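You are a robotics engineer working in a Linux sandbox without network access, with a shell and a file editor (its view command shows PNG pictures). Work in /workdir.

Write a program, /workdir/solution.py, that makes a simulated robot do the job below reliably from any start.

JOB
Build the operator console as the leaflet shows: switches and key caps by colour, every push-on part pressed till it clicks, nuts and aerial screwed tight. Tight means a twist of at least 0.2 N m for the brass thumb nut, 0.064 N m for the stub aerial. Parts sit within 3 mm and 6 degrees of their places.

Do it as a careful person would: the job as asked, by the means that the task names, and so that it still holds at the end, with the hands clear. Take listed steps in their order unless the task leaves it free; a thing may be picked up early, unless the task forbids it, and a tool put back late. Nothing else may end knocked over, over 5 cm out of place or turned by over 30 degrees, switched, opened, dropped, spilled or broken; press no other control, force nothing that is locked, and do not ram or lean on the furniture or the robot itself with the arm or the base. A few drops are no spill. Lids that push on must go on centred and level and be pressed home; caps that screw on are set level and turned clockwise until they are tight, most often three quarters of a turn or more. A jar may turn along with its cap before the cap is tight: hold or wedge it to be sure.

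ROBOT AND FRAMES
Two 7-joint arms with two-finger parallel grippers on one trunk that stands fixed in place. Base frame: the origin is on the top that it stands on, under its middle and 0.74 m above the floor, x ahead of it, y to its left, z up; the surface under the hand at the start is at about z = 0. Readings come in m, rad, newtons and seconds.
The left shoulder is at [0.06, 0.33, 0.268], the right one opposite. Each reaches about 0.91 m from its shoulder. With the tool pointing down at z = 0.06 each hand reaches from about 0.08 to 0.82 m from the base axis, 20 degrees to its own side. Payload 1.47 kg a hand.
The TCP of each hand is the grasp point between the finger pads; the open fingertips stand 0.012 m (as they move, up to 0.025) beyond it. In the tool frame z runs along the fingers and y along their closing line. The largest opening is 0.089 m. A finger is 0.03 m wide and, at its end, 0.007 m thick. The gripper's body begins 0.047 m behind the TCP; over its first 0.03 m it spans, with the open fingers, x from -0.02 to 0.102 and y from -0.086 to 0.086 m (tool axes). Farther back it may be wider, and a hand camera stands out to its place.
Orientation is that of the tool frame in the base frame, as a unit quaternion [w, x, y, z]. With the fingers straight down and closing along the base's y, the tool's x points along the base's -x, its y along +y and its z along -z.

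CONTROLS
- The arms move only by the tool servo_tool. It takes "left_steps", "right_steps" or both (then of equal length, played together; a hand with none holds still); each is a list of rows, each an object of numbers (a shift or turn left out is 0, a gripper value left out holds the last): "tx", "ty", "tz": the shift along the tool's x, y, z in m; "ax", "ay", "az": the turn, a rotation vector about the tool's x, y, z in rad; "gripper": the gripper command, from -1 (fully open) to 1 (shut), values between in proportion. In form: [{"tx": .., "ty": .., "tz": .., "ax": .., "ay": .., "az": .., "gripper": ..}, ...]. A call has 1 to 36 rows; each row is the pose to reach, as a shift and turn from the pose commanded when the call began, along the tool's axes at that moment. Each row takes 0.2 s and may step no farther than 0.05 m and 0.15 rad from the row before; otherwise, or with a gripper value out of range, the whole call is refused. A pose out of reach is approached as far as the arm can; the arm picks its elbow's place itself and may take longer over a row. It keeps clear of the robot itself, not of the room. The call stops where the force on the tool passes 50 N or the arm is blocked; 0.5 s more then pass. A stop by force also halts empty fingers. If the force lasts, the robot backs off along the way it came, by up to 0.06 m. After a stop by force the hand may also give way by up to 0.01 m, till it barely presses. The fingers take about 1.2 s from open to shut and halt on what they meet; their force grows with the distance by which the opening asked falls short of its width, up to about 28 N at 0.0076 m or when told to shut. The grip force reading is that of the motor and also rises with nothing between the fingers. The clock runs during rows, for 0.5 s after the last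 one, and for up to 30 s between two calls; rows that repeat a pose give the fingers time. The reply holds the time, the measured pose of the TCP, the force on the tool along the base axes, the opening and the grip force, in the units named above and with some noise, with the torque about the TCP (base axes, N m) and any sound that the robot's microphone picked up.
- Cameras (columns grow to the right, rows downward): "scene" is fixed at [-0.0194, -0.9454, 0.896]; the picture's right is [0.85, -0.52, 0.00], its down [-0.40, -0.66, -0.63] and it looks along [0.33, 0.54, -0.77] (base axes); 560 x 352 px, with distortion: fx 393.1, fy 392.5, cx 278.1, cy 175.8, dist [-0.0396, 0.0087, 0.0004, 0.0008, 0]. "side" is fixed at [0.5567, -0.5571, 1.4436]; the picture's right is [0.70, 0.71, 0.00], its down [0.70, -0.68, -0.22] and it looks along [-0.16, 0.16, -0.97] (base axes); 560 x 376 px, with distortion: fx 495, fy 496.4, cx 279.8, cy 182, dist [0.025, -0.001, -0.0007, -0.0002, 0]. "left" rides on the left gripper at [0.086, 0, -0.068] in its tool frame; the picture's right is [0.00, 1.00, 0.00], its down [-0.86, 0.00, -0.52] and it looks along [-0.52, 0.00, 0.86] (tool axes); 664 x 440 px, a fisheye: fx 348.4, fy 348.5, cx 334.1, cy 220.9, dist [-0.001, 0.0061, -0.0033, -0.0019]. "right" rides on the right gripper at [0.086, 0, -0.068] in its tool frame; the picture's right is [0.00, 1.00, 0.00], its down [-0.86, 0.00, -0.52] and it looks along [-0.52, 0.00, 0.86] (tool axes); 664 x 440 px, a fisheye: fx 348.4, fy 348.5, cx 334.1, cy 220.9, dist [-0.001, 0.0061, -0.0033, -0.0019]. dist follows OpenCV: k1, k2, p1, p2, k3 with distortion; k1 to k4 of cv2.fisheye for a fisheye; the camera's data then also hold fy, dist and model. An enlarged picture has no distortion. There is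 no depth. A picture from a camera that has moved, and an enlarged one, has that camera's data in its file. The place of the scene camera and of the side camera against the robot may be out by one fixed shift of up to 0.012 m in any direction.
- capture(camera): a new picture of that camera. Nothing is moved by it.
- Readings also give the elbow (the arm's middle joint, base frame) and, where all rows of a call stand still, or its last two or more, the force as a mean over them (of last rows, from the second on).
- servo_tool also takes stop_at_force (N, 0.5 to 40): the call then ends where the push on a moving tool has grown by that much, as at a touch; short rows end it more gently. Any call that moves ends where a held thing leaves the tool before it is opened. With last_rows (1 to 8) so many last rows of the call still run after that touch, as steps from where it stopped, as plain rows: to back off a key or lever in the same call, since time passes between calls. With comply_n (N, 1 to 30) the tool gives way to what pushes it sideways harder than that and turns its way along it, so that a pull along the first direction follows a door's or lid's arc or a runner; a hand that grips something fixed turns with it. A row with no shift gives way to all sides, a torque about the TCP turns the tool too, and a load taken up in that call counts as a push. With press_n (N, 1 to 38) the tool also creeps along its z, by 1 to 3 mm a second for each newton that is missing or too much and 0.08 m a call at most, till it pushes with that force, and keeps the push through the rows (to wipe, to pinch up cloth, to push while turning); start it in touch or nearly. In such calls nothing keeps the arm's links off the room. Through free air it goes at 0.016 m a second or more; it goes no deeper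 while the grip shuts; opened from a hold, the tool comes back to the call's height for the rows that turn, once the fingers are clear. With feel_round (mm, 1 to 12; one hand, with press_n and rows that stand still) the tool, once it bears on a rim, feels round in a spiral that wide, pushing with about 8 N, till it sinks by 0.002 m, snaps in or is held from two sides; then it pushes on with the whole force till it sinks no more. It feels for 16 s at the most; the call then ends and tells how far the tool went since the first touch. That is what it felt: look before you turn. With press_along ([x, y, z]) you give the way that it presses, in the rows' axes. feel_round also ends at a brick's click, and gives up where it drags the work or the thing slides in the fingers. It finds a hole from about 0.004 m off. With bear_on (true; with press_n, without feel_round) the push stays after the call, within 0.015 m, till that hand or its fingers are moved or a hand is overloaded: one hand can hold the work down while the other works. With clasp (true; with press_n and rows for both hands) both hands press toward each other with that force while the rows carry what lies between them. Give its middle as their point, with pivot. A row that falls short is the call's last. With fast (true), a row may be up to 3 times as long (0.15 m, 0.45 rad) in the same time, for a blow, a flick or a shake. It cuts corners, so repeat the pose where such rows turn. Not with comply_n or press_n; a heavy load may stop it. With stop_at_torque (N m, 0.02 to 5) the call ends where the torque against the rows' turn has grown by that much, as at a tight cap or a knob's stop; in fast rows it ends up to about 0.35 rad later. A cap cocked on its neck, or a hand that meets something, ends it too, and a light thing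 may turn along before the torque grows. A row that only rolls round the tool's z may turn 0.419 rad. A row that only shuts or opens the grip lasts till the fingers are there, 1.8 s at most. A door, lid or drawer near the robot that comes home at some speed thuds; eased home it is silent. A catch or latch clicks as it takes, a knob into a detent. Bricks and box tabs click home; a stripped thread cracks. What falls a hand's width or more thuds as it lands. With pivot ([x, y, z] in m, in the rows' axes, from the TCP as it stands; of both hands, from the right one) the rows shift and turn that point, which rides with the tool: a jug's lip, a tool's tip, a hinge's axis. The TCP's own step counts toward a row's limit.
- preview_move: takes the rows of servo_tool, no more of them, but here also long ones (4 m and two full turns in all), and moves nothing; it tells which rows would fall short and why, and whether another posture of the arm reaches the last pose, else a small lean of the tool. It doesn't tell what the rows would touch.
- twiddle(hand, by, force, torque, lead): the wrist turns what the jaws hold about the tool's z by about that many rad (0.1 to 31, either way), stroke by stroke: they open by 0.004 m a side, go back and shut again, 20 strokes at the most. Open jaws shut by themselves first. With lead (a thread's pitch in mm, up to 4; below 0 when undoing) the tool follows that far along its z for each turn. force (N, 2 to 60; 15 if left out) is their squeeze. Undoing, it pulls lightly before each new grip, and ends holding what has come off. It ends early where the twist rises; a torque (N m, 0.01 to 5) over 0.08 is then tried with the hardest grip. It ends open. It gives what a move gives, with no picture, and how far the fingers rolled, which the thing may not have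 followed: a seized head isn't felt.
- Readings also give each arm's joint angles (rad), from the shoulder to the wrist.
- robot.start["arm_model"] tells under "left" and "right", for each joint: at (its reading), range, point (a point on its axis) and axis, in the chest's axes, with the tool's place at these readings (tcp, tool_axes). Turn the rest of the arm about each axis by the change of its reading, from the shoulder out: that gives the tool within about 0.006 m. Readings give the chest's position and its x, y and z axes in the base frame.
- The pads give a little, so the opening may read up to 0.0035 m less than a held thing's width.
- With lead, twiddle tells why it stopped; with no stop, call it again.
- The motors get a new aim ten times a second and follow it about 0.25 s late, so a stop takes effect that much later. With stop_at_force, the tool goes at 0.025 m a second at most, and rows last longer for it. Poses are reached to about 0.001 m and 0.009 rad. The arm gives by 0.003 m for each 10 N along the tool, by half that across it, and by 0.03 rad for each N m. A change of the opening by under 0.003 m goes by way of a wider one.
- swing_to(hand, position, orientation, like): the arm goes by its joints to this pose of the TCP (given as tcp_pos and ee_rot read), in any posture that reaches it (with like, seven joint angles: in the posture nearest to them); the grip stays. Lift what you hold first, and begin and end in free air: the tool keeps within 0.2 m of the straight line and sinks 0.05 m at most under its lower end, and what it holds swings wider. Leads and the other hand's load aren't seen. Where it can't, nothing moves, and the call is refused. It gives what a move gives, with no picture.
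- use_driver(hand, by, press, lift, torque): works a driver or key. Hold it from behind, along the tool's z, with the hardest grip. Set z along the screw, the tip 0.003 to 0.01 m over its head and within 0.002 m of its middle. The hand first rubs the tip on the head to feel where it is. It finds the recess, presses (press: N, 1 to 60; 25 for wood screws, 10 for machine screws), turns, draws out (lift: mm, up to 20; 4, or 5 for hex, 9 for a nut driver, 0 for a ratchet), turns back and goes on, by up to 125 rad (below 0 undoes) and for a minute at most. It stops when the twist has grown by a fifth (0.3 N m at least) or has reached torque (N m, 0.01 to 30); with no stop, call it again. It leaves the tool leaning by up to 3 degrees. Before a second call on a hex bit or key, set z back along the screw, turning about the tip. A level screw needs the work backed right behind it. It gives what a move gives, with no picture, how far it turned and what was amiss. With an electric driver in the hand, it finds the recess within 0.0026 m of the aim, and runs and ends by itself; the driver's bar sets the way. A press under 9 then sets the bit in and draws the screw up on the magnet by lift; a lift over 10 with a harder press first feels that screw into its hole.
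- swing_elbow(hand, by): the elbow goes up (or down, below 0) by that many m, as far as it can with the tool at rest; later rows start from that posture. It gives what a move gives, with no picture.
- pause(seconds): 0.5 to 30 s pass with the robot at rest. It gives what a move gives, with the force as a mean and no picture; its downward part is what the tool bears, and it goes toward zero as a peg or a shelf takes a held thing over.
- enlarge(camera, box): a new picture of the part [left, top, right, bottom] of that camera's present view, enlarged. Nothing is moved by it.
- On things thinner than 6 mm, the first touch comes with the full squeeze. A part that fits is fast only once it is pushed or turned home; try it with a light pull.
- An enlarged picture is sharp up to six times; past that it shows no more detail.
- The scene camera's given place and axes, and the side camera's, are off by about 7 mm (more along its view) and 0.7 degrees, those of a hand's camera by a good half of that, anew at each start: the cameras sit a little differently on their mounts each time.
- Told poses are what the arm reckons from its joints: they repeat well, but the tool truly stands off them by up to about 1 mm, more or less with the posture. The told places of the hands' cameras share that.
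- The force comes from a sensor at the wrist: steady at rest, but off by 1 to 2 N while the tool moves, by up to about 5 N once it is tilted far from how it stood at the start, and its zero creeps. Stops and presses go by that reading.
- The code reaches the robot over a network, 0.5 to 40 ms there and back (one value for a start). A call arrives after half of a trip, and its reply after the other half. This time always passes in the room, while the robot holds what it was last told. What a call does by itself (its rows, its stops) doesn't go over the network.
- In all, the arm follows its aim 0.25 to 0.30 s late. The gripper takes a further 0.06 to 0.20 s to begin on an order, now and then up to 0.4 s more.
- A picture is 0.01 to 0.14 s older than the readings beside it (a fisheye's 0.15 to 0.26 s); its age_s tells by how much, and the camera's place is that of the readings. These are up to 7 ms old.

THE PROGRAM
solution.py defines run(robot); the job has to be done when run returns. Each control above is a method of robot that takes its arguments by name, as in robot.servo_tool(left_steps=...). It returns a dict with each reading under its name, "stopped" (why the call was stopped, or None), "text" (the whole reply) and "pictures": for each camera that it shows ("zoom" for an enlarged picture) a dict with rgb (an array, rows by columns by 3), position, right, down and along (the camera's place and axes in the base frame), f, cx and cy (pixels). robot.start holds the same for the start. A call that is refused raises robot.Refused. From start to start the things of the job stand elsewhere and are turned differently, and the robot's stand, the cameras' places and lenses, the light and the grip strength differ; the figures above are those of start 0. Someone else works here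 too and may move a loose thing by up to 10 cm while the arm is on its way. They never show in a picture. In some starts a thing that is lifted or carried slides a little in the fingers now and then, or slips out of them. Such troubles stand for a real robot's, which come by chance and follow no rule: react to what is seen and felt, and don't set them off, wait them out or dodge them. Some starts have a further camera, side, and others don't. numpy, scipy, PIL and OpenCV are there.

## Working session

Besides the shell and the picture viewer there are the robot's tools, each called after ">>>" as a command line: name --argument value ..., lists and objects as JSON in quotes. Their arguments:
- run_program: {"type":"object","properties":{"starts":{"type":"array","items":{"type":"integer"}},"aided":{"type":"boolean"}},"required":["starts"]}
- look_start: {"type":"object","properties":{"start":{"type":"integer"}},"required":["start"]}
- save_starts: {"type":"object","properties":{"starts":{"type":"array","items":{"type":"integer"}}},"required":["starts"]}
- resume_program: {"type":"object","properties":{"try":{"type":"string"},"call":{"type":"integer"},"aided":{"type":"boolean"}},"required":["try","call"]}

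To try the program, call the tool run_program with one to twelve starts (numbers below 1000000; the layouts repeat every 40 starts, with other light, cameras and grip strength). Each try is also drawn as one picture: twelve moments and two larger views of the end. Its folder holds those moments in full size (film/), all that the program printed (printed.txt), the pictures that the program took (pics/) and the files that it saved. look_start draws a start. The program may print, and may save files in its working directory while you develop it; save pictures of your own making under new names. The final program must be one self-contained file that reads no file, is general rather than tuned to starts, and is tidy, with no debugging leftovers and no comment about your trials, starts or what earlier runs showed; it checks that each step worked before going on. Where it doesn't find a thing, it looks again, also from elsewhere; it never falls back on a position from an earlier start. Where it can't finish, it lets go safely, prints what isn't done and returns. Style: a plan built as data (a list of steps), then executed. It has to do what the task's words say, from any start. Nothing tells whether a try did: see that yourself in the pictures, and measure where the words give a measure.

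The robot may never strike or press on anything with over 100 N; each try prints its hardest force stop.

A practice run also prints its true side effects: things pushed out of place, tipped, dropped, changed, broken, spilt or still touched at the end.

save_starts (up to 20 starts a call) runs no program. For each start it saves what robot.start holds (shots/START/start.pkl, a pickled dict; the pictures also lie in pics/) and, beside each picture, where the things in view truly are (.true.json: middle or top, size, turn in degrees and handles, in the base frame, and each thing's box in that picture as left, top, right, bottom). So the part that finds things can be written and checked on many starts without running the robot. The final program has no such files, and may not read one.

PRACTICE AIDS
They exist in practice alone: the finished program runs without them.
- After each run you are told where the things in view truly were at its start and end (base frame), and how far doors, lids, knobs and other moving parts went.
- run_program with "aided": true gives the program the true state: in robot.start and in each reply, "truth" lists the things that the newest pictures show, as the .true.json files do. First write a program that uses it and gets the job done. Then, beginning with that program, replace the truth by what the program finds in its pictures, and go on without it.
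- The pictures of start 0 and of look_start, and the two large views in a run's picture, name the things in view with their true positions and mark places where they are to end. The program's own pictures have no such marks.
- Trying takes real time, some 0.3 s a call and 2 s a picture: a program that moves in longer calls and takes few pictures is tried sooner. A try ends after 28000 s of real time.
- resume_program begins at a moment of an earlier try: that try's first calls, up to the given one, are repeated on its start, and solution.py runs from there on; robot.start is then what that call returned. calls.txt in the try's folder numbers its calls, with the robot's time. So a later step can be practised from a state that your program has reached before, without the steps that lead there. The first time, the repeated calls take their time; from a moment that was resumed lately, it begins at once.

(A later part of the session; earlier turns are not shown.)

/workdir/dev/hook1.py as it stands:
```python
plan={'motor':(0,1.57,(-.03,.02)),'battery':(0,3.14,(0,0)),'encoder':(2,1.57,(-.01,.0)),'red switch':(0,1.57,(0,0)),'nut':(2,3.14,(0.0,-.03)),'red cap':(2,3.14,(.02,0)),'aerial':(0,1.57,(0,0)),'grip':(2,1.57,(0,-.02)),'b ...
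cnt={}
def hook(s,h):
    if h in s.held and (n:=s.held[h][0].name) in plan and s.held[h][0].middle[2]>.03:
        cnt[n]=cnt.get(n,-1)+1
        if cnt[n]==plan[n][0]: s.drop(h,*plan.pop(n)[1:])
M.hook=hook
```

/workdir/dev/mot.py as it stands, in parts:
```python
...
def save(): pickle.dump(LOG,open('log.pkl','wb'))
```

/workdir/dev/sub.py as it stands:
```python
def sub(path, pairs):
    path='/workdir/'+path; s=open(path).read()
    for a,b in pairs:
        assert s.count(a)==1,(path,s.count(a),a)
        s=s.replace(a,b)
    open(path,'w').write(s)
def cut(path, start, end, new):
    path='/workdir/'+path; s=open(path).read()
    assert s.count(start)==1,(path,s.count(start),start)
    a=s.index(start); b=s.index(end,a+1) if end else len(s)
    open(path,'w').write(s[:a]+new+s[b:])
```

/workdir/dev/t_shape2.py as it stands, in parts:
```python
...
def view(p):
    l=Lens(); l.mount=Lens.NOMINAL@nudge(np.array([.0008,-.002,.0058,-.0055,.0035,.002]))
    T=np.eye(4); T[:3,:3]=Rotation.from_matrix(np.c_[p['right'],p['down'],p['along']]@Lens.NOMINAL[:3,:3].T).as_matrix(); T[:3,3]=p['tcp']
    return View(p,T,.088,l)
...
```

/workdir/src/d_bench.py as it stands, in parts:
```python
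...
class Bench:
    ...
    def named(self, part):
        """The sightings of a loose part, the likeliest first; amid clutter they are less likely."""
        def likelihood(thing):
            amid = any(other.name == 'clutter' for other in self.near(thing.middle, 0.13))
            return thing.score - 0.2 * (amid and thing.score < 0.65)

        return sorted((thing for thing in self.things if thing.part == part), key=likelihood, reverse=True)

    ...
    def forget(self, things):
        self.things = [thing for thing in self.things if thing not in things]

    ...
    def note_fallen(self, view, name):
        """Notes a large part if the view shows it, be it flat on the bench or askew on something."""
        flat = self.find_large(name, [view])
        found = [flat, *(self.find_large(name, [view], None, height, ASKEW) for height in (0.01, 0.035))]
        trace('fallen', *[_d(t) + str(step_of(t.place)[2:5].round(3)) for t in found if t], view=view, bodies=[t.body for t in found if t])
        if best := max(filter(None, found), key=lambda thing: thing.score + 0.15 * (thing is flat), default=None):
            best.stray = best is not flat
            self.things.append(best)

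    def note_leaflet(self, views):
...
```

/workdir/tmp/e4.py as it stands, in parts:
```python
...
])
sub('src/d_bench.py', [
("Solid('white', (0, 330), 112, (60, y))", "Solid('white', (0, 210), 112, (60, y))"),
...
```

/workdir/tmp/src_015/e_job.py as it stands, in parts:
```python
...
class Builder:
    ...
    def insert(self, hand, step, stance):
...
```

```bash
cd /workdir; cat > tmp/e1.py <<'E'
import sys; sys.path.insert(0,'dev')
from sub import *
sub('src/d_bench.py',[
('''        if best := max(filter(None, found), key=lambda thing: thing.score + 0.15 * (thing is flat), default=None):
            best.stray = best is not flat
            self.things.append(best)
''','''        for thing in filter(None, found[1:]):
            thing.stray = True
        found = [*filter(None, found), *self.named(name)]
        self.forget(self.named(name))
        self.things += sorted(found, key=lambda thing: thing.score - 0.15 * thing.stray)[-1:]
'''),
])
E
python3 tmp/e1.py; dev/build.sh; cd dev; OMP_NUM_THREADS=1 timeout 500 python3 mock.py 018_start27 /workdir/dev/hook1.py | tail -30
```

```text
built 1823
MOCK: dropped motor [0.1119 0.0458 0.0099] [ 1. -0.  0.]
motor: the motor is no longer where it was
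MOCK: released motor [0.3825 0.0039 0.0086] 1.0 seated
Stopped: the motor was not found. Not fitted: motor, battery, board, encoder, joystick, red switch, blue switch, yellow switch, green switch, plate, nut, nut, red cap, blue cap, yellow cap, green cap, knob, grip, aerial.
sim time 274.499999999995 done 1
```

```bash
cd /workdir; cut -c1-260 tmp/mock/log.txt | grep -v "] observe" | head -60
```

```text
[59/8] mount left [0.0, -0.0, 0.0]mm [0, 0, 0]mrad shell(0.335,-0.064,-90;0.77) [0.335, -0.064, 0.0]
[84/10] mount right [0.0, -0.0, 0.0]mm [0, 0, 0]mrad shell(0.335,-0.064,-90;0.77) [0.335, -0.064, 0.0]
[99/20] survey ball(0.563,0.417,0;0.39) board(0.182,-0.332,-88;0.94) plate(0.237,0.240,-101;0.97) leaflet(0.659,-0.008,-89;1.00) green cap(0.314,-0.299,-0;0.97) red switch(0.327,-0.234,12;0.95) yellow switch(0.393,-0.241,56;0.92) aerial(0.652,-0.273,0;0.93) bl
[99/20] ===== motor call 104
[104/21] measured motor(0.142,0.026,-0;0.89) moved [-0.0, -0.1] v22
[110/21] held 1.00 [-0.0, 0.02, 0.0] free 1.00 [-0.1, 0.0, 0.1]mm [0, 0, 0]mrad v23
[113/21] MISHAP the motor is no longer where it was
[117/31] comb lying motor(0.141,0.049,-1;0.06) lying motor(0.141,0.049,-1;0.06) lying motor(0.106,0.045,-109;0.03) upturned motor(0.103,0.050,-0;0.02) upturned motor(0.103,0.050,-0;0.02) upturned motor(0.269,-0.089,z9,-0;-0.11) v24
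[119/41] comb lying motor(0.122,0.031,-89;0.04) lying motor(0.139,0.043,-21;0.04) lying motor(0.139,0.043,-21;0.04) upturned motor(0.121,0.029,-0;0.01) upturned motor(0.121,0.029,0;0.01) upturned motor(0.139,0.041,0;0.00) v25
[130/50] comb upturned motor(0.287,0.076,-0;-0.00) upturned motor(0.292,-0.203,0;-0.01) upturned motor(0.273,0.076,-0;-0.01) upturned motor(0.265,-0.204,0;-0.02) upturned motor(0.382,-0.205,-0;-0.03) upturned motor(0.415,-0.141,z31,-0;-0.09) v26
[133/58] comb upturned motor(0.124,0.060,0;0.01) upturned motor(0.124,0.060,0;0.01) upturned motor(0.124,0.060,-0;0.01) upturned motor(0.124,0.060,-0;0.01) motor(0.122,0.049,0;-0.01) motor(0.122,0.049,-0;-0.01) v27
[143/67] comb motor(0.138,0.049,-0;0.03) lying motor(0.267,0.055,z9,-90;-0.00) upturned motor(0.344,0.054,z9,-0;-0.12) upturned motor(0.270,0.055,z9,0;-0.29) upturned motor(0.254,0.274,-0;-0.30) upturned motor(0.254,0.274,-0;-0.30) v28
[148/68] measured motor(0.430,0.101,-0;0.89) moved [-0.1, -0.1] v29
[154/68] held 1.00 [0.005, 0.012, -0.0] free 1.00 [-0.1, 0.0, 0.1]mm [0, 1, 0]mrad v30
[155/68] picked left w 0.01979 gf 0 [0.43, 0.1, 0.1, 1.18, -0.0] q [0.0, 0.0, 0.0, 0.0, 0.0, 0.0, 0.0]
[161/69] held 0.96 [0.005, 0.003, -0.0] free 0.97 [-0.1, -0.0, 0.0]mm [-1, 2, 0]mrad v31
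[161/69] deck 1.00 [0.0, 0.0, 0.0]mm [0, 0, 0]mrad
[161/69] guide 1.00 [0.0, -0.0, 0.0]mm [0, 0, 0]mrad v31
[161/69] held 0.96 [-0.009, 0.002, -0.0] free 0.97 [-0.1, -0.0, 0.0]mm [-1, 2, 0]mrad v31
[162/69] over 7.80 [0.0, -0.0] F [0, 0, 0]
[164/69] touch -0 [0.0, -0.0] F [0, 0, 0] ['stopped: force']
[165/69] press -0 [0.0, -0.0] F [0, 0, 0] ['heard: snap']
[170/69] deck 0.99 [-0.1, 0.1, -0.0]mm [0, 0, 0]mrad
[170/69] guide 0.99 [0.0, -0.0, -0.0]mm [0, 0, 0]mrad v32
[170/69] after 0.98 [-0.0, 0.0, 0.1]mm [0, 0, 0]mrad v32
[170/69] ===== motor call 170
[181/78] comb upturned motor(0.269,-0.081,z9,0;-0.06) upturned motor(0.269,-0.081,z9,0;-0.06) lying motor(0.266,-0.017,z9,12;-0.12) upturned motor(0.266,-0.178,z9,0;-0.24) upturned motor(0.266,-0.178,z9,0;-0.24) lying motor(0.266,-0.145,z9,-2;-0.27) v33
[183/87] comb upturned motor(0.570,-0.151,-0;-0.32) upturned motor(0.569,-0.097,0;-0.33) upturned motor(0.403,-0.031,z9,0;-0.42) motor(0.390,-0.004,z30,-0;-0.43) motor(0.390,-0.004,z30,-0;-0.43) upturned motor(0.393,-0.082,z9,0;-0.54) v34
[193/97] comb lying motor(0.268,0.055,z9,-90;-0.00) lying motor(0.268,0.055,z9,-90;-0.00) motor(0.138,0.049,-0;-0.01) upturned motor(0.255,0.274,0;-0.23) upturned motor(0.269,0.056,z9,0;-0.28) upturned motor(0.269,0.056,z9,0;-0.28) v35
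[196/106] comb upturned motor(0.359,0.054,z9,0;0.10) lying motor(0.361,0.056,z9,-108;-0.00) lying motor(0.404,0.051,z9,-180;-0.03) lying motor(0.368,0.038,z9,72;-0.06) upturned motor(0.500,0.260,-0;-0.08) upturned motor(0.500,0.260,-0;-0.08) v36
[203/115] comb upturned motor(0.272,-0.464,0;-0.08) upturned motor(0.272,-0.464,0;-0.08) upturned motor(0.276,-0.419,-0;-0.09) upturned motor(0.276,-0.419,-0;-0.09) upturned motor(0.291,-0.452,0;-0.11) upturned motor(0.202,-0.339,0;-0.24) v37
[206/125] comb motor(0.383,-0.412,0;-0.42) lying motor(0.447,-0.517,-161;-0.42) lying motor(0.447,-0.517,-161;-0.42) lying motor(0.447,-0.517,-161;-0.42) motor(0.384,-0.411,0;-0.42) lying motor(0.489,-0.511,-3;-0.59) v38
[212/134] comb lying motor(0.245,0.253,74;-0.33) lying motor(0.288,0.358,-180;-0.41) lying motor(0.288,0.358,-180;-0.41) upturned motor(0.245,0.255,-0;-0.75) motor(0.246,0.253,0;-1.23) motor(0.246,0.253,0;-1.23) v39
[215/143] comb upturned motor(0.569,0.412,0;0.00) upturned motor(0.569,0.412,0;0.00) lying motor(0.566,0.411,72;0.00) upturned motor(0.596,0.459,0;-0.00) lying motor(0.566,0.409,72;0.00) lying motor(0.610,0.442,108;-0.01) v40
[220/151] comb lying motor(0.032,-0.672,72;-0.00) lying motor(0.032,-0.672,72;-0.00) lying motor(0.177,-0.720,126;-0.00) upturned motor(0.035,-0.663,-0;-0.01) upturned motor(0.035,-0.663,0;-0.01) upturned motor(0.299,-0.562,-0;-0.01) v41
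[222/159] comb lying motor(0.462,-0.674,-162;-0.00) lying motor(0.463,-0.784,18;-0.00) v42
[227/169] comb motor(0.136,0.045,0;0.03) upturned motor(0.250,-0.030,0;-0.02) upturned motor(0.250,-0.030,0;-0.02) upturned motor(0.251,0.026,0;-0.04) upturned motor(0.391,0.019,z30,-0;-0.34) lying motor(0.388,-0.151,z9,-71;-0.71) v43
[238/178] comb lying motor(0.549,0.068,-54;-0.03) lying motor(0.548,0.104,-53;-0.03) lying motor(0.551,-0.136,54;-0.04) lying motor(0.548,0.126,-53;-0.04) lying motor(0.548,0.126,-53;-0.04) lying motor(0.549,0.168,-14;-0.08) v44
[241/187] comb upturned motor(0.223,0.253,0;-0.15) upturned motor(0.245,0.253,-0;-0.63) upturned motor(0.245,0.253,0;-0.63) upturned motor(0.326,0.341,-0;-1.53) lying motor(0.285,0.348,-0;-1.56) lying motor(0.288,0.348,179;-1.82) v45
[244/195] comb upturned motor(0.559,0.434,0;0.00) upturned motor(0.559,0.434,0;0.00) upturned motor(0.559,0.434,0;0.00) upturned motor(0.559,0.434,0;0.00) lying motor(0.558,0.433,0;0.00) lying motor(0.558,0.433,0;0.00) v46
[251/203] comb upturned motor(0.379,-0.184,z9,0;-0.07) lying motor(0.348,-0.184,z9,72;-0.08) upturned motor(0.397,-0.182,z9,0;-0.09) upturned motor(0.262,-0.464,-0;-0.12) upturned motor(0.262,-0.464,0;-0.12) upturned motor(0.202,-0.325,0;-0.15) v47
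[254/213] comb upturned motor(0.593,-0.276,0;0.02) upturned motor(0.593,-0.276,0;0.02) lying motor(0.684,-0.218,162;-0.03) lying motor(0.606,-0.219,17;-0.04) lying motor(0.745,-0.221,160;-0.05) upturned motor(0.661,-0.256,0;-0.05) v48
[260/222] comb lying motor(0.387,0.597,-126;-0.00) lying motor(0.242,0.468,0;-0.00) lying motor(0.311,0.673,-162;-0.00) lying motor(0.242,0.468,0;-0.00) lying motor(0.177,0.672,-108;-0.00) motor(0.262,0.613,0;-0.00) v49
[263/230] comb upturned motor(0.565,0.418,0;0.00) lying motor(0.569,0.416,162;0.00) upturned motor(0.565,0.418,0;0.00) lying motor(0.568,0.418,162;0.00) motor(0.566,0.441,0;0.00) motor(0.568,0.441,0;0.00) v50
[268/238] comb motor(0.270,-0.434,-0;0.00) motor(0.270,-0.434,-0;0.00) lying motor(0.269,-0.434,-68;-0.00) lying motor(0.273,-0.433,-91;-0.00) upturned motor(0.294,-0.437,-0;-0.15) upturned motor(0.250,-0.429,-0;-0.23) v51
[271/247] comb lying motor(0.412,-0.665,108;-0.00) lying motor(0.412,-0.665,108;-0.00) upturned motor(0.409,-0.685,-0;-0.00) upturned motor(0.403,-0.655,0;-0.01) upturned motor(0.531,-0.403,-0;-0.02) motor(0.470,-0.513,0;-2.91) v52
[274/247] end
```

```bash
cd /workdir; python3 -c "
from PIL import Image
ims=[Image.open(f'tmp/mock/v/{i}.png') for i in (24,25,27)]
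S=Image.new('RGB',(1500,500))
for k,i in enumerate(ims): S.paste(i,(500*k,0))
S.save('tmp/view.png')"; sed -n 80,140p dev/mock.py
```

```text
            if w>s.w[h]:
                t,rel=s.held.pop(h); s.w[h]=w; z,st=s.floor(t)
                if st and st.fixing!='screw': s.done.append(st)
                up=t.place[2,2]
                if st: t.place=pose(*t.middle[:2],z if st.fixing!='screw' else t.middle[2],yaw_of(t.place))
                else: s.land(t)
                print('MOCK: released',t.name,t.middle,round(up,2),'seated' if st else '')
            return
        for t in s.things:
            if not t.kind.tips: continue
            P=np.vstack([apply(inv(T)@t.place,so.outline(np.array([9.,0,0]),.001)[0]) for so in t.kind.solids])
            P=P[(np.abs(P[:,0])<.0155)&(P[:,2]<fingertip_reach(s.w[h]))&(P[:,2]>-.03)&(np.abs(P[:,1])<s.w[h]/2)]
            if len(P)>5 and np.ptp(P[:,1])>w:
                t.place=T@pose(0,-(P[:,1].max()+P[:,1].min())/2)@inv(T)@t.place; s.w[h]=np.ptp(P[:,1]); s.held[h]=(t,inv(T)@t.place); return
        s.w[h]=w
    def twiddle(s,hand,by,force,torque,lead):
        if hand in s.held: s.work=s.held.pop(hand)[0]; s.w[hand]+=.008; s.turned=0
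        z,st=s.floor(s.work); need=st.turns*2*np.pi-s.turned; roll=min(need,18); s.turned+=roll; s.t+=60
        if roll==need: s.work.place=s.shell@st.place; s.T[hand]=pose(0,0,-st.travel+.001)@s.T[hand]; s.done.append(st)
        return s.reply(f'fingers rolled: {roll:.3f}','the twist at the wrist rose to the torque asked for' if roll==need else None)
def paint2(scene,cam,f,c,n):
    u,v=np.meshgrid(np.arange(n),np.arange(n)); R=np.stack([(u-c[0])/f,(v-c[1])/f,0*u+1.],-1)@cam[:3,:3].T; eye=cam[:3,3]
    D=np.full((n,n),np.inf); C=np.ones((n,n,3),np.float32)
    for solids,place in scene:
        for s in solids:
            h=s.walls[0].max(0); P=np.array([[e[0]+a*h[0],e[1]+b*h[1],e[2]] for e in(s.low,s.high) for a in(1,-1) for b in(1,-1)])
            L=apply(inv(cam)@place,P)
            if (L[:,2]<=.005).all(): continue
            if (L[:,2]<=.005).any(): x0=y0=0; x1=y1=n
            else:
                px=L[:,:2]/L[:,2:]*f+c; x0,y0=np.clip(px.min(0)-1,0,n).astype(int); x1,y1=np.clip(px.max(0)+2,0,n).astype(int)
            if x1<=x0 or y1<=y0: continue
            d,col=cast([([s],place)],eye,R[y0:y1,x0:x1].reshape(-1,3)); d=d.reshape(y1-y0,-1); m=d<D[y0:y1,x0:x1]
            D[y0:y1,x0:x1][m]=d[m]; C[y0:y1,x0:x1][m]=col.reshape(*d.shape,3)[m]
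    return np.clip(cv2.GaussianBlur(C,(0,0),.7)*100+rng.normal(0,2,C.shape),0,255).astype(np.uint8)
if __name__=='__main__':
    M=Mock(sys.argv[1])
    if len(sys.argv)>2: exec(open(sys.argv[2]).read())
    run(M); print('sim time',M.t,'done',len(M.done))
```

View /workdir/tmp/view.png

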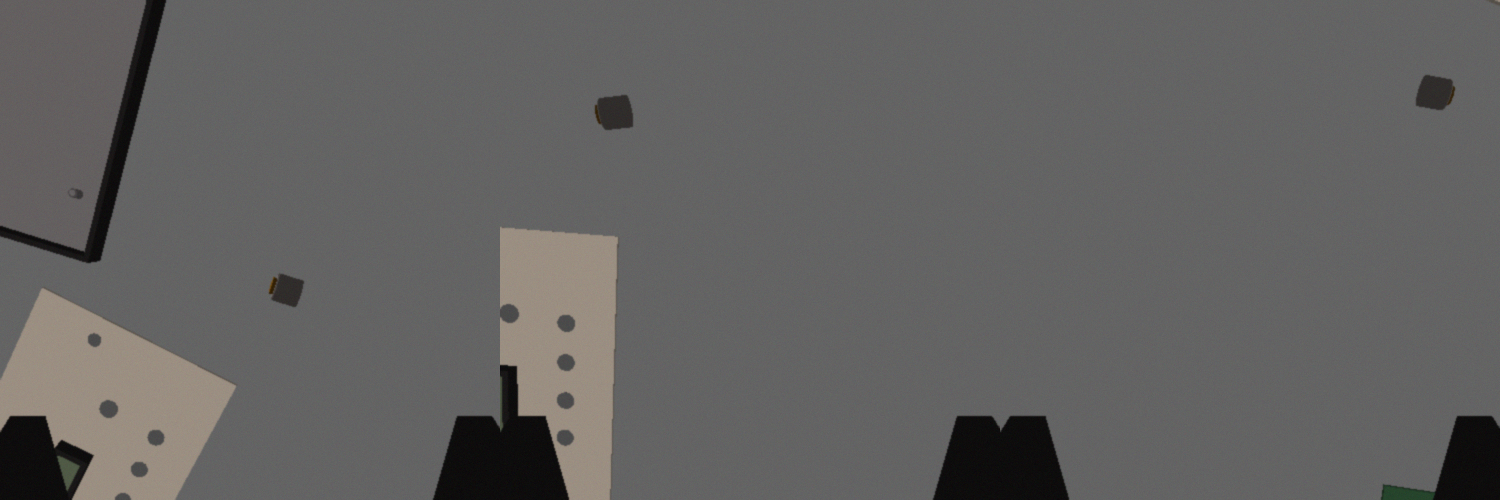

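```bash
cd /workdir/dev; sed -i "s/'motor':(0,1.57,(-.03,.02))/'motor':(0,0,(-.01,.02))/" hook1.py; OMP_NUM_THREADS=1 timeout 550 python3 mock.py 018_start27 /workdir/dev/hook1.py | grep -v seated | tail -40
```

```text
MOCK: dropped motor [0.1319 0.0458 0.    ] [ 0. -0.  1.]
motor: the motor is no longer where it was
MOCK: dropped battery [0.4238 0.3031 0.0193] [-0. -0. -1.]
battery: the battery is no longer where it was
MOCK: released battery [0.3908 0.1893 0.0156] -0.26 
MOCK: released battery [0.39   0.1766 0.    ] 0.98 
MOCK: dropped board [ 0.3194 -0.054   0.0086] [ 0. -0.  1.]
board: the board is no longer where it was
MOCK: released board [ 0.18  -0.064  0.   ] 1.0 
MOCK: dropped encoder [ 0.3232 -0.132   0.0228] [0. 1. 0.]
encoder: the encoder is no longer where it was
MOCK: released encoder [ 0.1801 -0.1084  0.0095] 0.0 
encoder: the encoder is no longer where it was
Stopped: the encoder was not found. Not fitted: encoder, joystick, red switch, blue switch, yellow switch, green switch, plate, nut, nut, red cap, blue cap, yellow cap, green cap, knob, grip, aerial.
sim time 560.499999999996 done 4
```

```bash
cd /workdir; awk '/===== encoder/{p=1} p' tmp/mock/log.txt | cut -c1-200 | grep -v "] observe" | head -24
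```

```text
[345/64] ===== encoder call 329
[352/64] measured encoder(0.592,-0.275,39;0.79) moved [-0.1, 0.0] v52
[358/64] held 1.00 [-0.045, -0.0, 0.856] free 1.00 [-0.0, 0.0, -0.1]mm [1, 3, 2]mrad v53
[360/64] picked right w 0.01903 gf 0 [0.59, -0.27, 0.1, 2.25, -0.0] q [0.0, 0.0, 0.0, 0.0, 0.0, 0.0, 0.0]
[364/65] MISHAP the encoder is no longer where it was
[369/75] comb lying encoder(0.323,-0.133,z17,90;0.11) encoder(0.323,-0.126,z13,1;0.11) encoder(0.429,-0.104,0;-0.00) encoder(0.429,-0.145,-0;-0.04) lying encoder(0.428,-0.134,-90;-0.15) encoder(0.271,
[371/86] comb lying encoder(0.322,-0.112,z17,-90;0.21) encoder(0.323,-0.122,z17,-3;0.13) encoder(0.323,-0.122,z13,-2;0.09) lying encoder(0.375,0.068,91;-0.06) lying encoder(0.278,0.093,79;-0.15) lying
[374/97] comb encoder(0.401,-0.180,z9,0;-0.00) encoder(0.401,-0.180,z9,0;-0.00) lying encoder(0.586,-0.222,90;-0.05) lying encoder(0.405,-0.174,z9,-107;-0.05) lying encoder(0.405,-0.174,z9,-107;-0.05)
[376/107] comb lying encoder(0.269,-0.172,-76;-0.07) lying encoder(0.265,-0.172,z9,-74;-0.13) encoder(0.287,-0.205,0;-0.14) encoder(0.245,-0.105,-0;-0.16) encoder(0.245,-0.105,-0;-0.16) encoder(0.245,
[387/118] comb lying encoder(0.558,-0.113,0;-0.19) lying encoder(0.558,-0.113,0;-0.19) lying encoder(0.558,-0.113,0;-0.19) lying encoder(0.558,-0.113,0;-0.19) lying encoder(0.406,-0.032,z9,106;-0.26) 
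[391/119] measured lying encoder(0.323,-0.117,z17,-89;0.23) moved [1.4, -5.4] v59
[398/119] picked left w 0.01915 gf 0 [0.32, -0.12, 0.1, 1.58, -0.0] q [0.0, 0.0, 0.0, 0.0, 0.0, 0.0, 0.0]
[406/119] set down lying encoder(0.180,-0.094,-89;1.00)
[420/120] MISHAP the encoder is no longer where it was
[424/129] comb encoder(0.192,-0.084,-0;0.06) encoder(0.192,-0.084,-0;0.06) encoder(0.192,-0.084,-0;0.06) encoder(0.192,-0.084,-0;0.06) lying encoder(0.185,-0.089,33;0.04) lying encoder(0.185,-0.089,33
[436/139] comb encoder(0.167,-0.093,40;0.08) encoder(0.167,-0.093,40;0.08) lying encoder(0.196,-0.083,179;0.06) lying encoder(0.196,-0.083,179;0.06) encoder(0.190,-0.085,-1;0.05) encoder(0.190,-0.085,
[446/150] comb encoder(0.428,-0.103,0;-0.00) encoder(0.358,-0.204,0;-0.12) lying encoder(0.357,-0.183,z9,169;-0.15) lying encoder(0.357,-0.183,z9,169;-0.15) lying encoder(0.390,-0.185,z9,19;-0.17) lyi
[449/160] comb lying encoder(0.188,-0.095,77;0.08) lying encoder(0.188,-0.095,77;0.08) lying encoder(0.188,-0.095,77;0.08) lying encoder(0.188,-0.095,77;0.08) encoder(0.165,-0.082,1;0.05) encoder(0.19
[459/170] comb encoder(0.348,0.052,z9,-0;-0.29) encoder(0.399,0.052,z9,-0;-0.31) lying encoder(0.409,0.052,z9,-180;-0.38) lying encoder(0.409,0.052,z9,-180;-0.38) encoder(0.399,-0.023,z9,-0;-0.39) enc
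[468/179] comb lying encoder(0.176,-0.091,143;0.04) lying encoder(0.177,-0.091,141;0.03) lying encoder(0.302,-0.194,-90;-0.00) lying encoder(0.262,-0.187,55;-0.09) lying encoder(0.262,-0.187,55;-0.09)
[471/189] comb lying encoder(0.700,-0.246,72;-0.00) lying encoder(0.700,-0.246,72;-0.00) lying encoder(0.614,-0.228,75;-0.01) lying encoder(0.660,-0.237,72;-0.02) lying encoder(0.381,-0.043,z9,-91;-0.
[480/199] comb lying encoder(0.264,0.044,z9,68;-0.17) lying encoder(0.264,0.044,z9,68;-0.17) lying encoder(0.255,0.239,-11;-0.35) lying encoder(0.228,0.317,88;-0.42) lying encoder(0.228,0.317,88;-0.42
[482/210] comb encoder(0.501,0.263,18;0.00) encoder(0.501,0.263,18;0.00) lying encoder(0.689,0.221,-72;-0.00) lying encoder(0.640,0.212,-75;-0.02) lying encoder(0.573,0.202,-90;-0.02) encoder(0.445,0.
[490/220] comb lying encoder(0.209,-0.259,88;-0.01) encoder(0.068,-0.507,0;-0.01) encoder(0.068,-0.507,0;-0.01) encoder(0.295,-0.440,0;-0.08) encoder(0.273,-0.419,-0;-0.08) encoder(0.273,-0.419,-0;-0.
```

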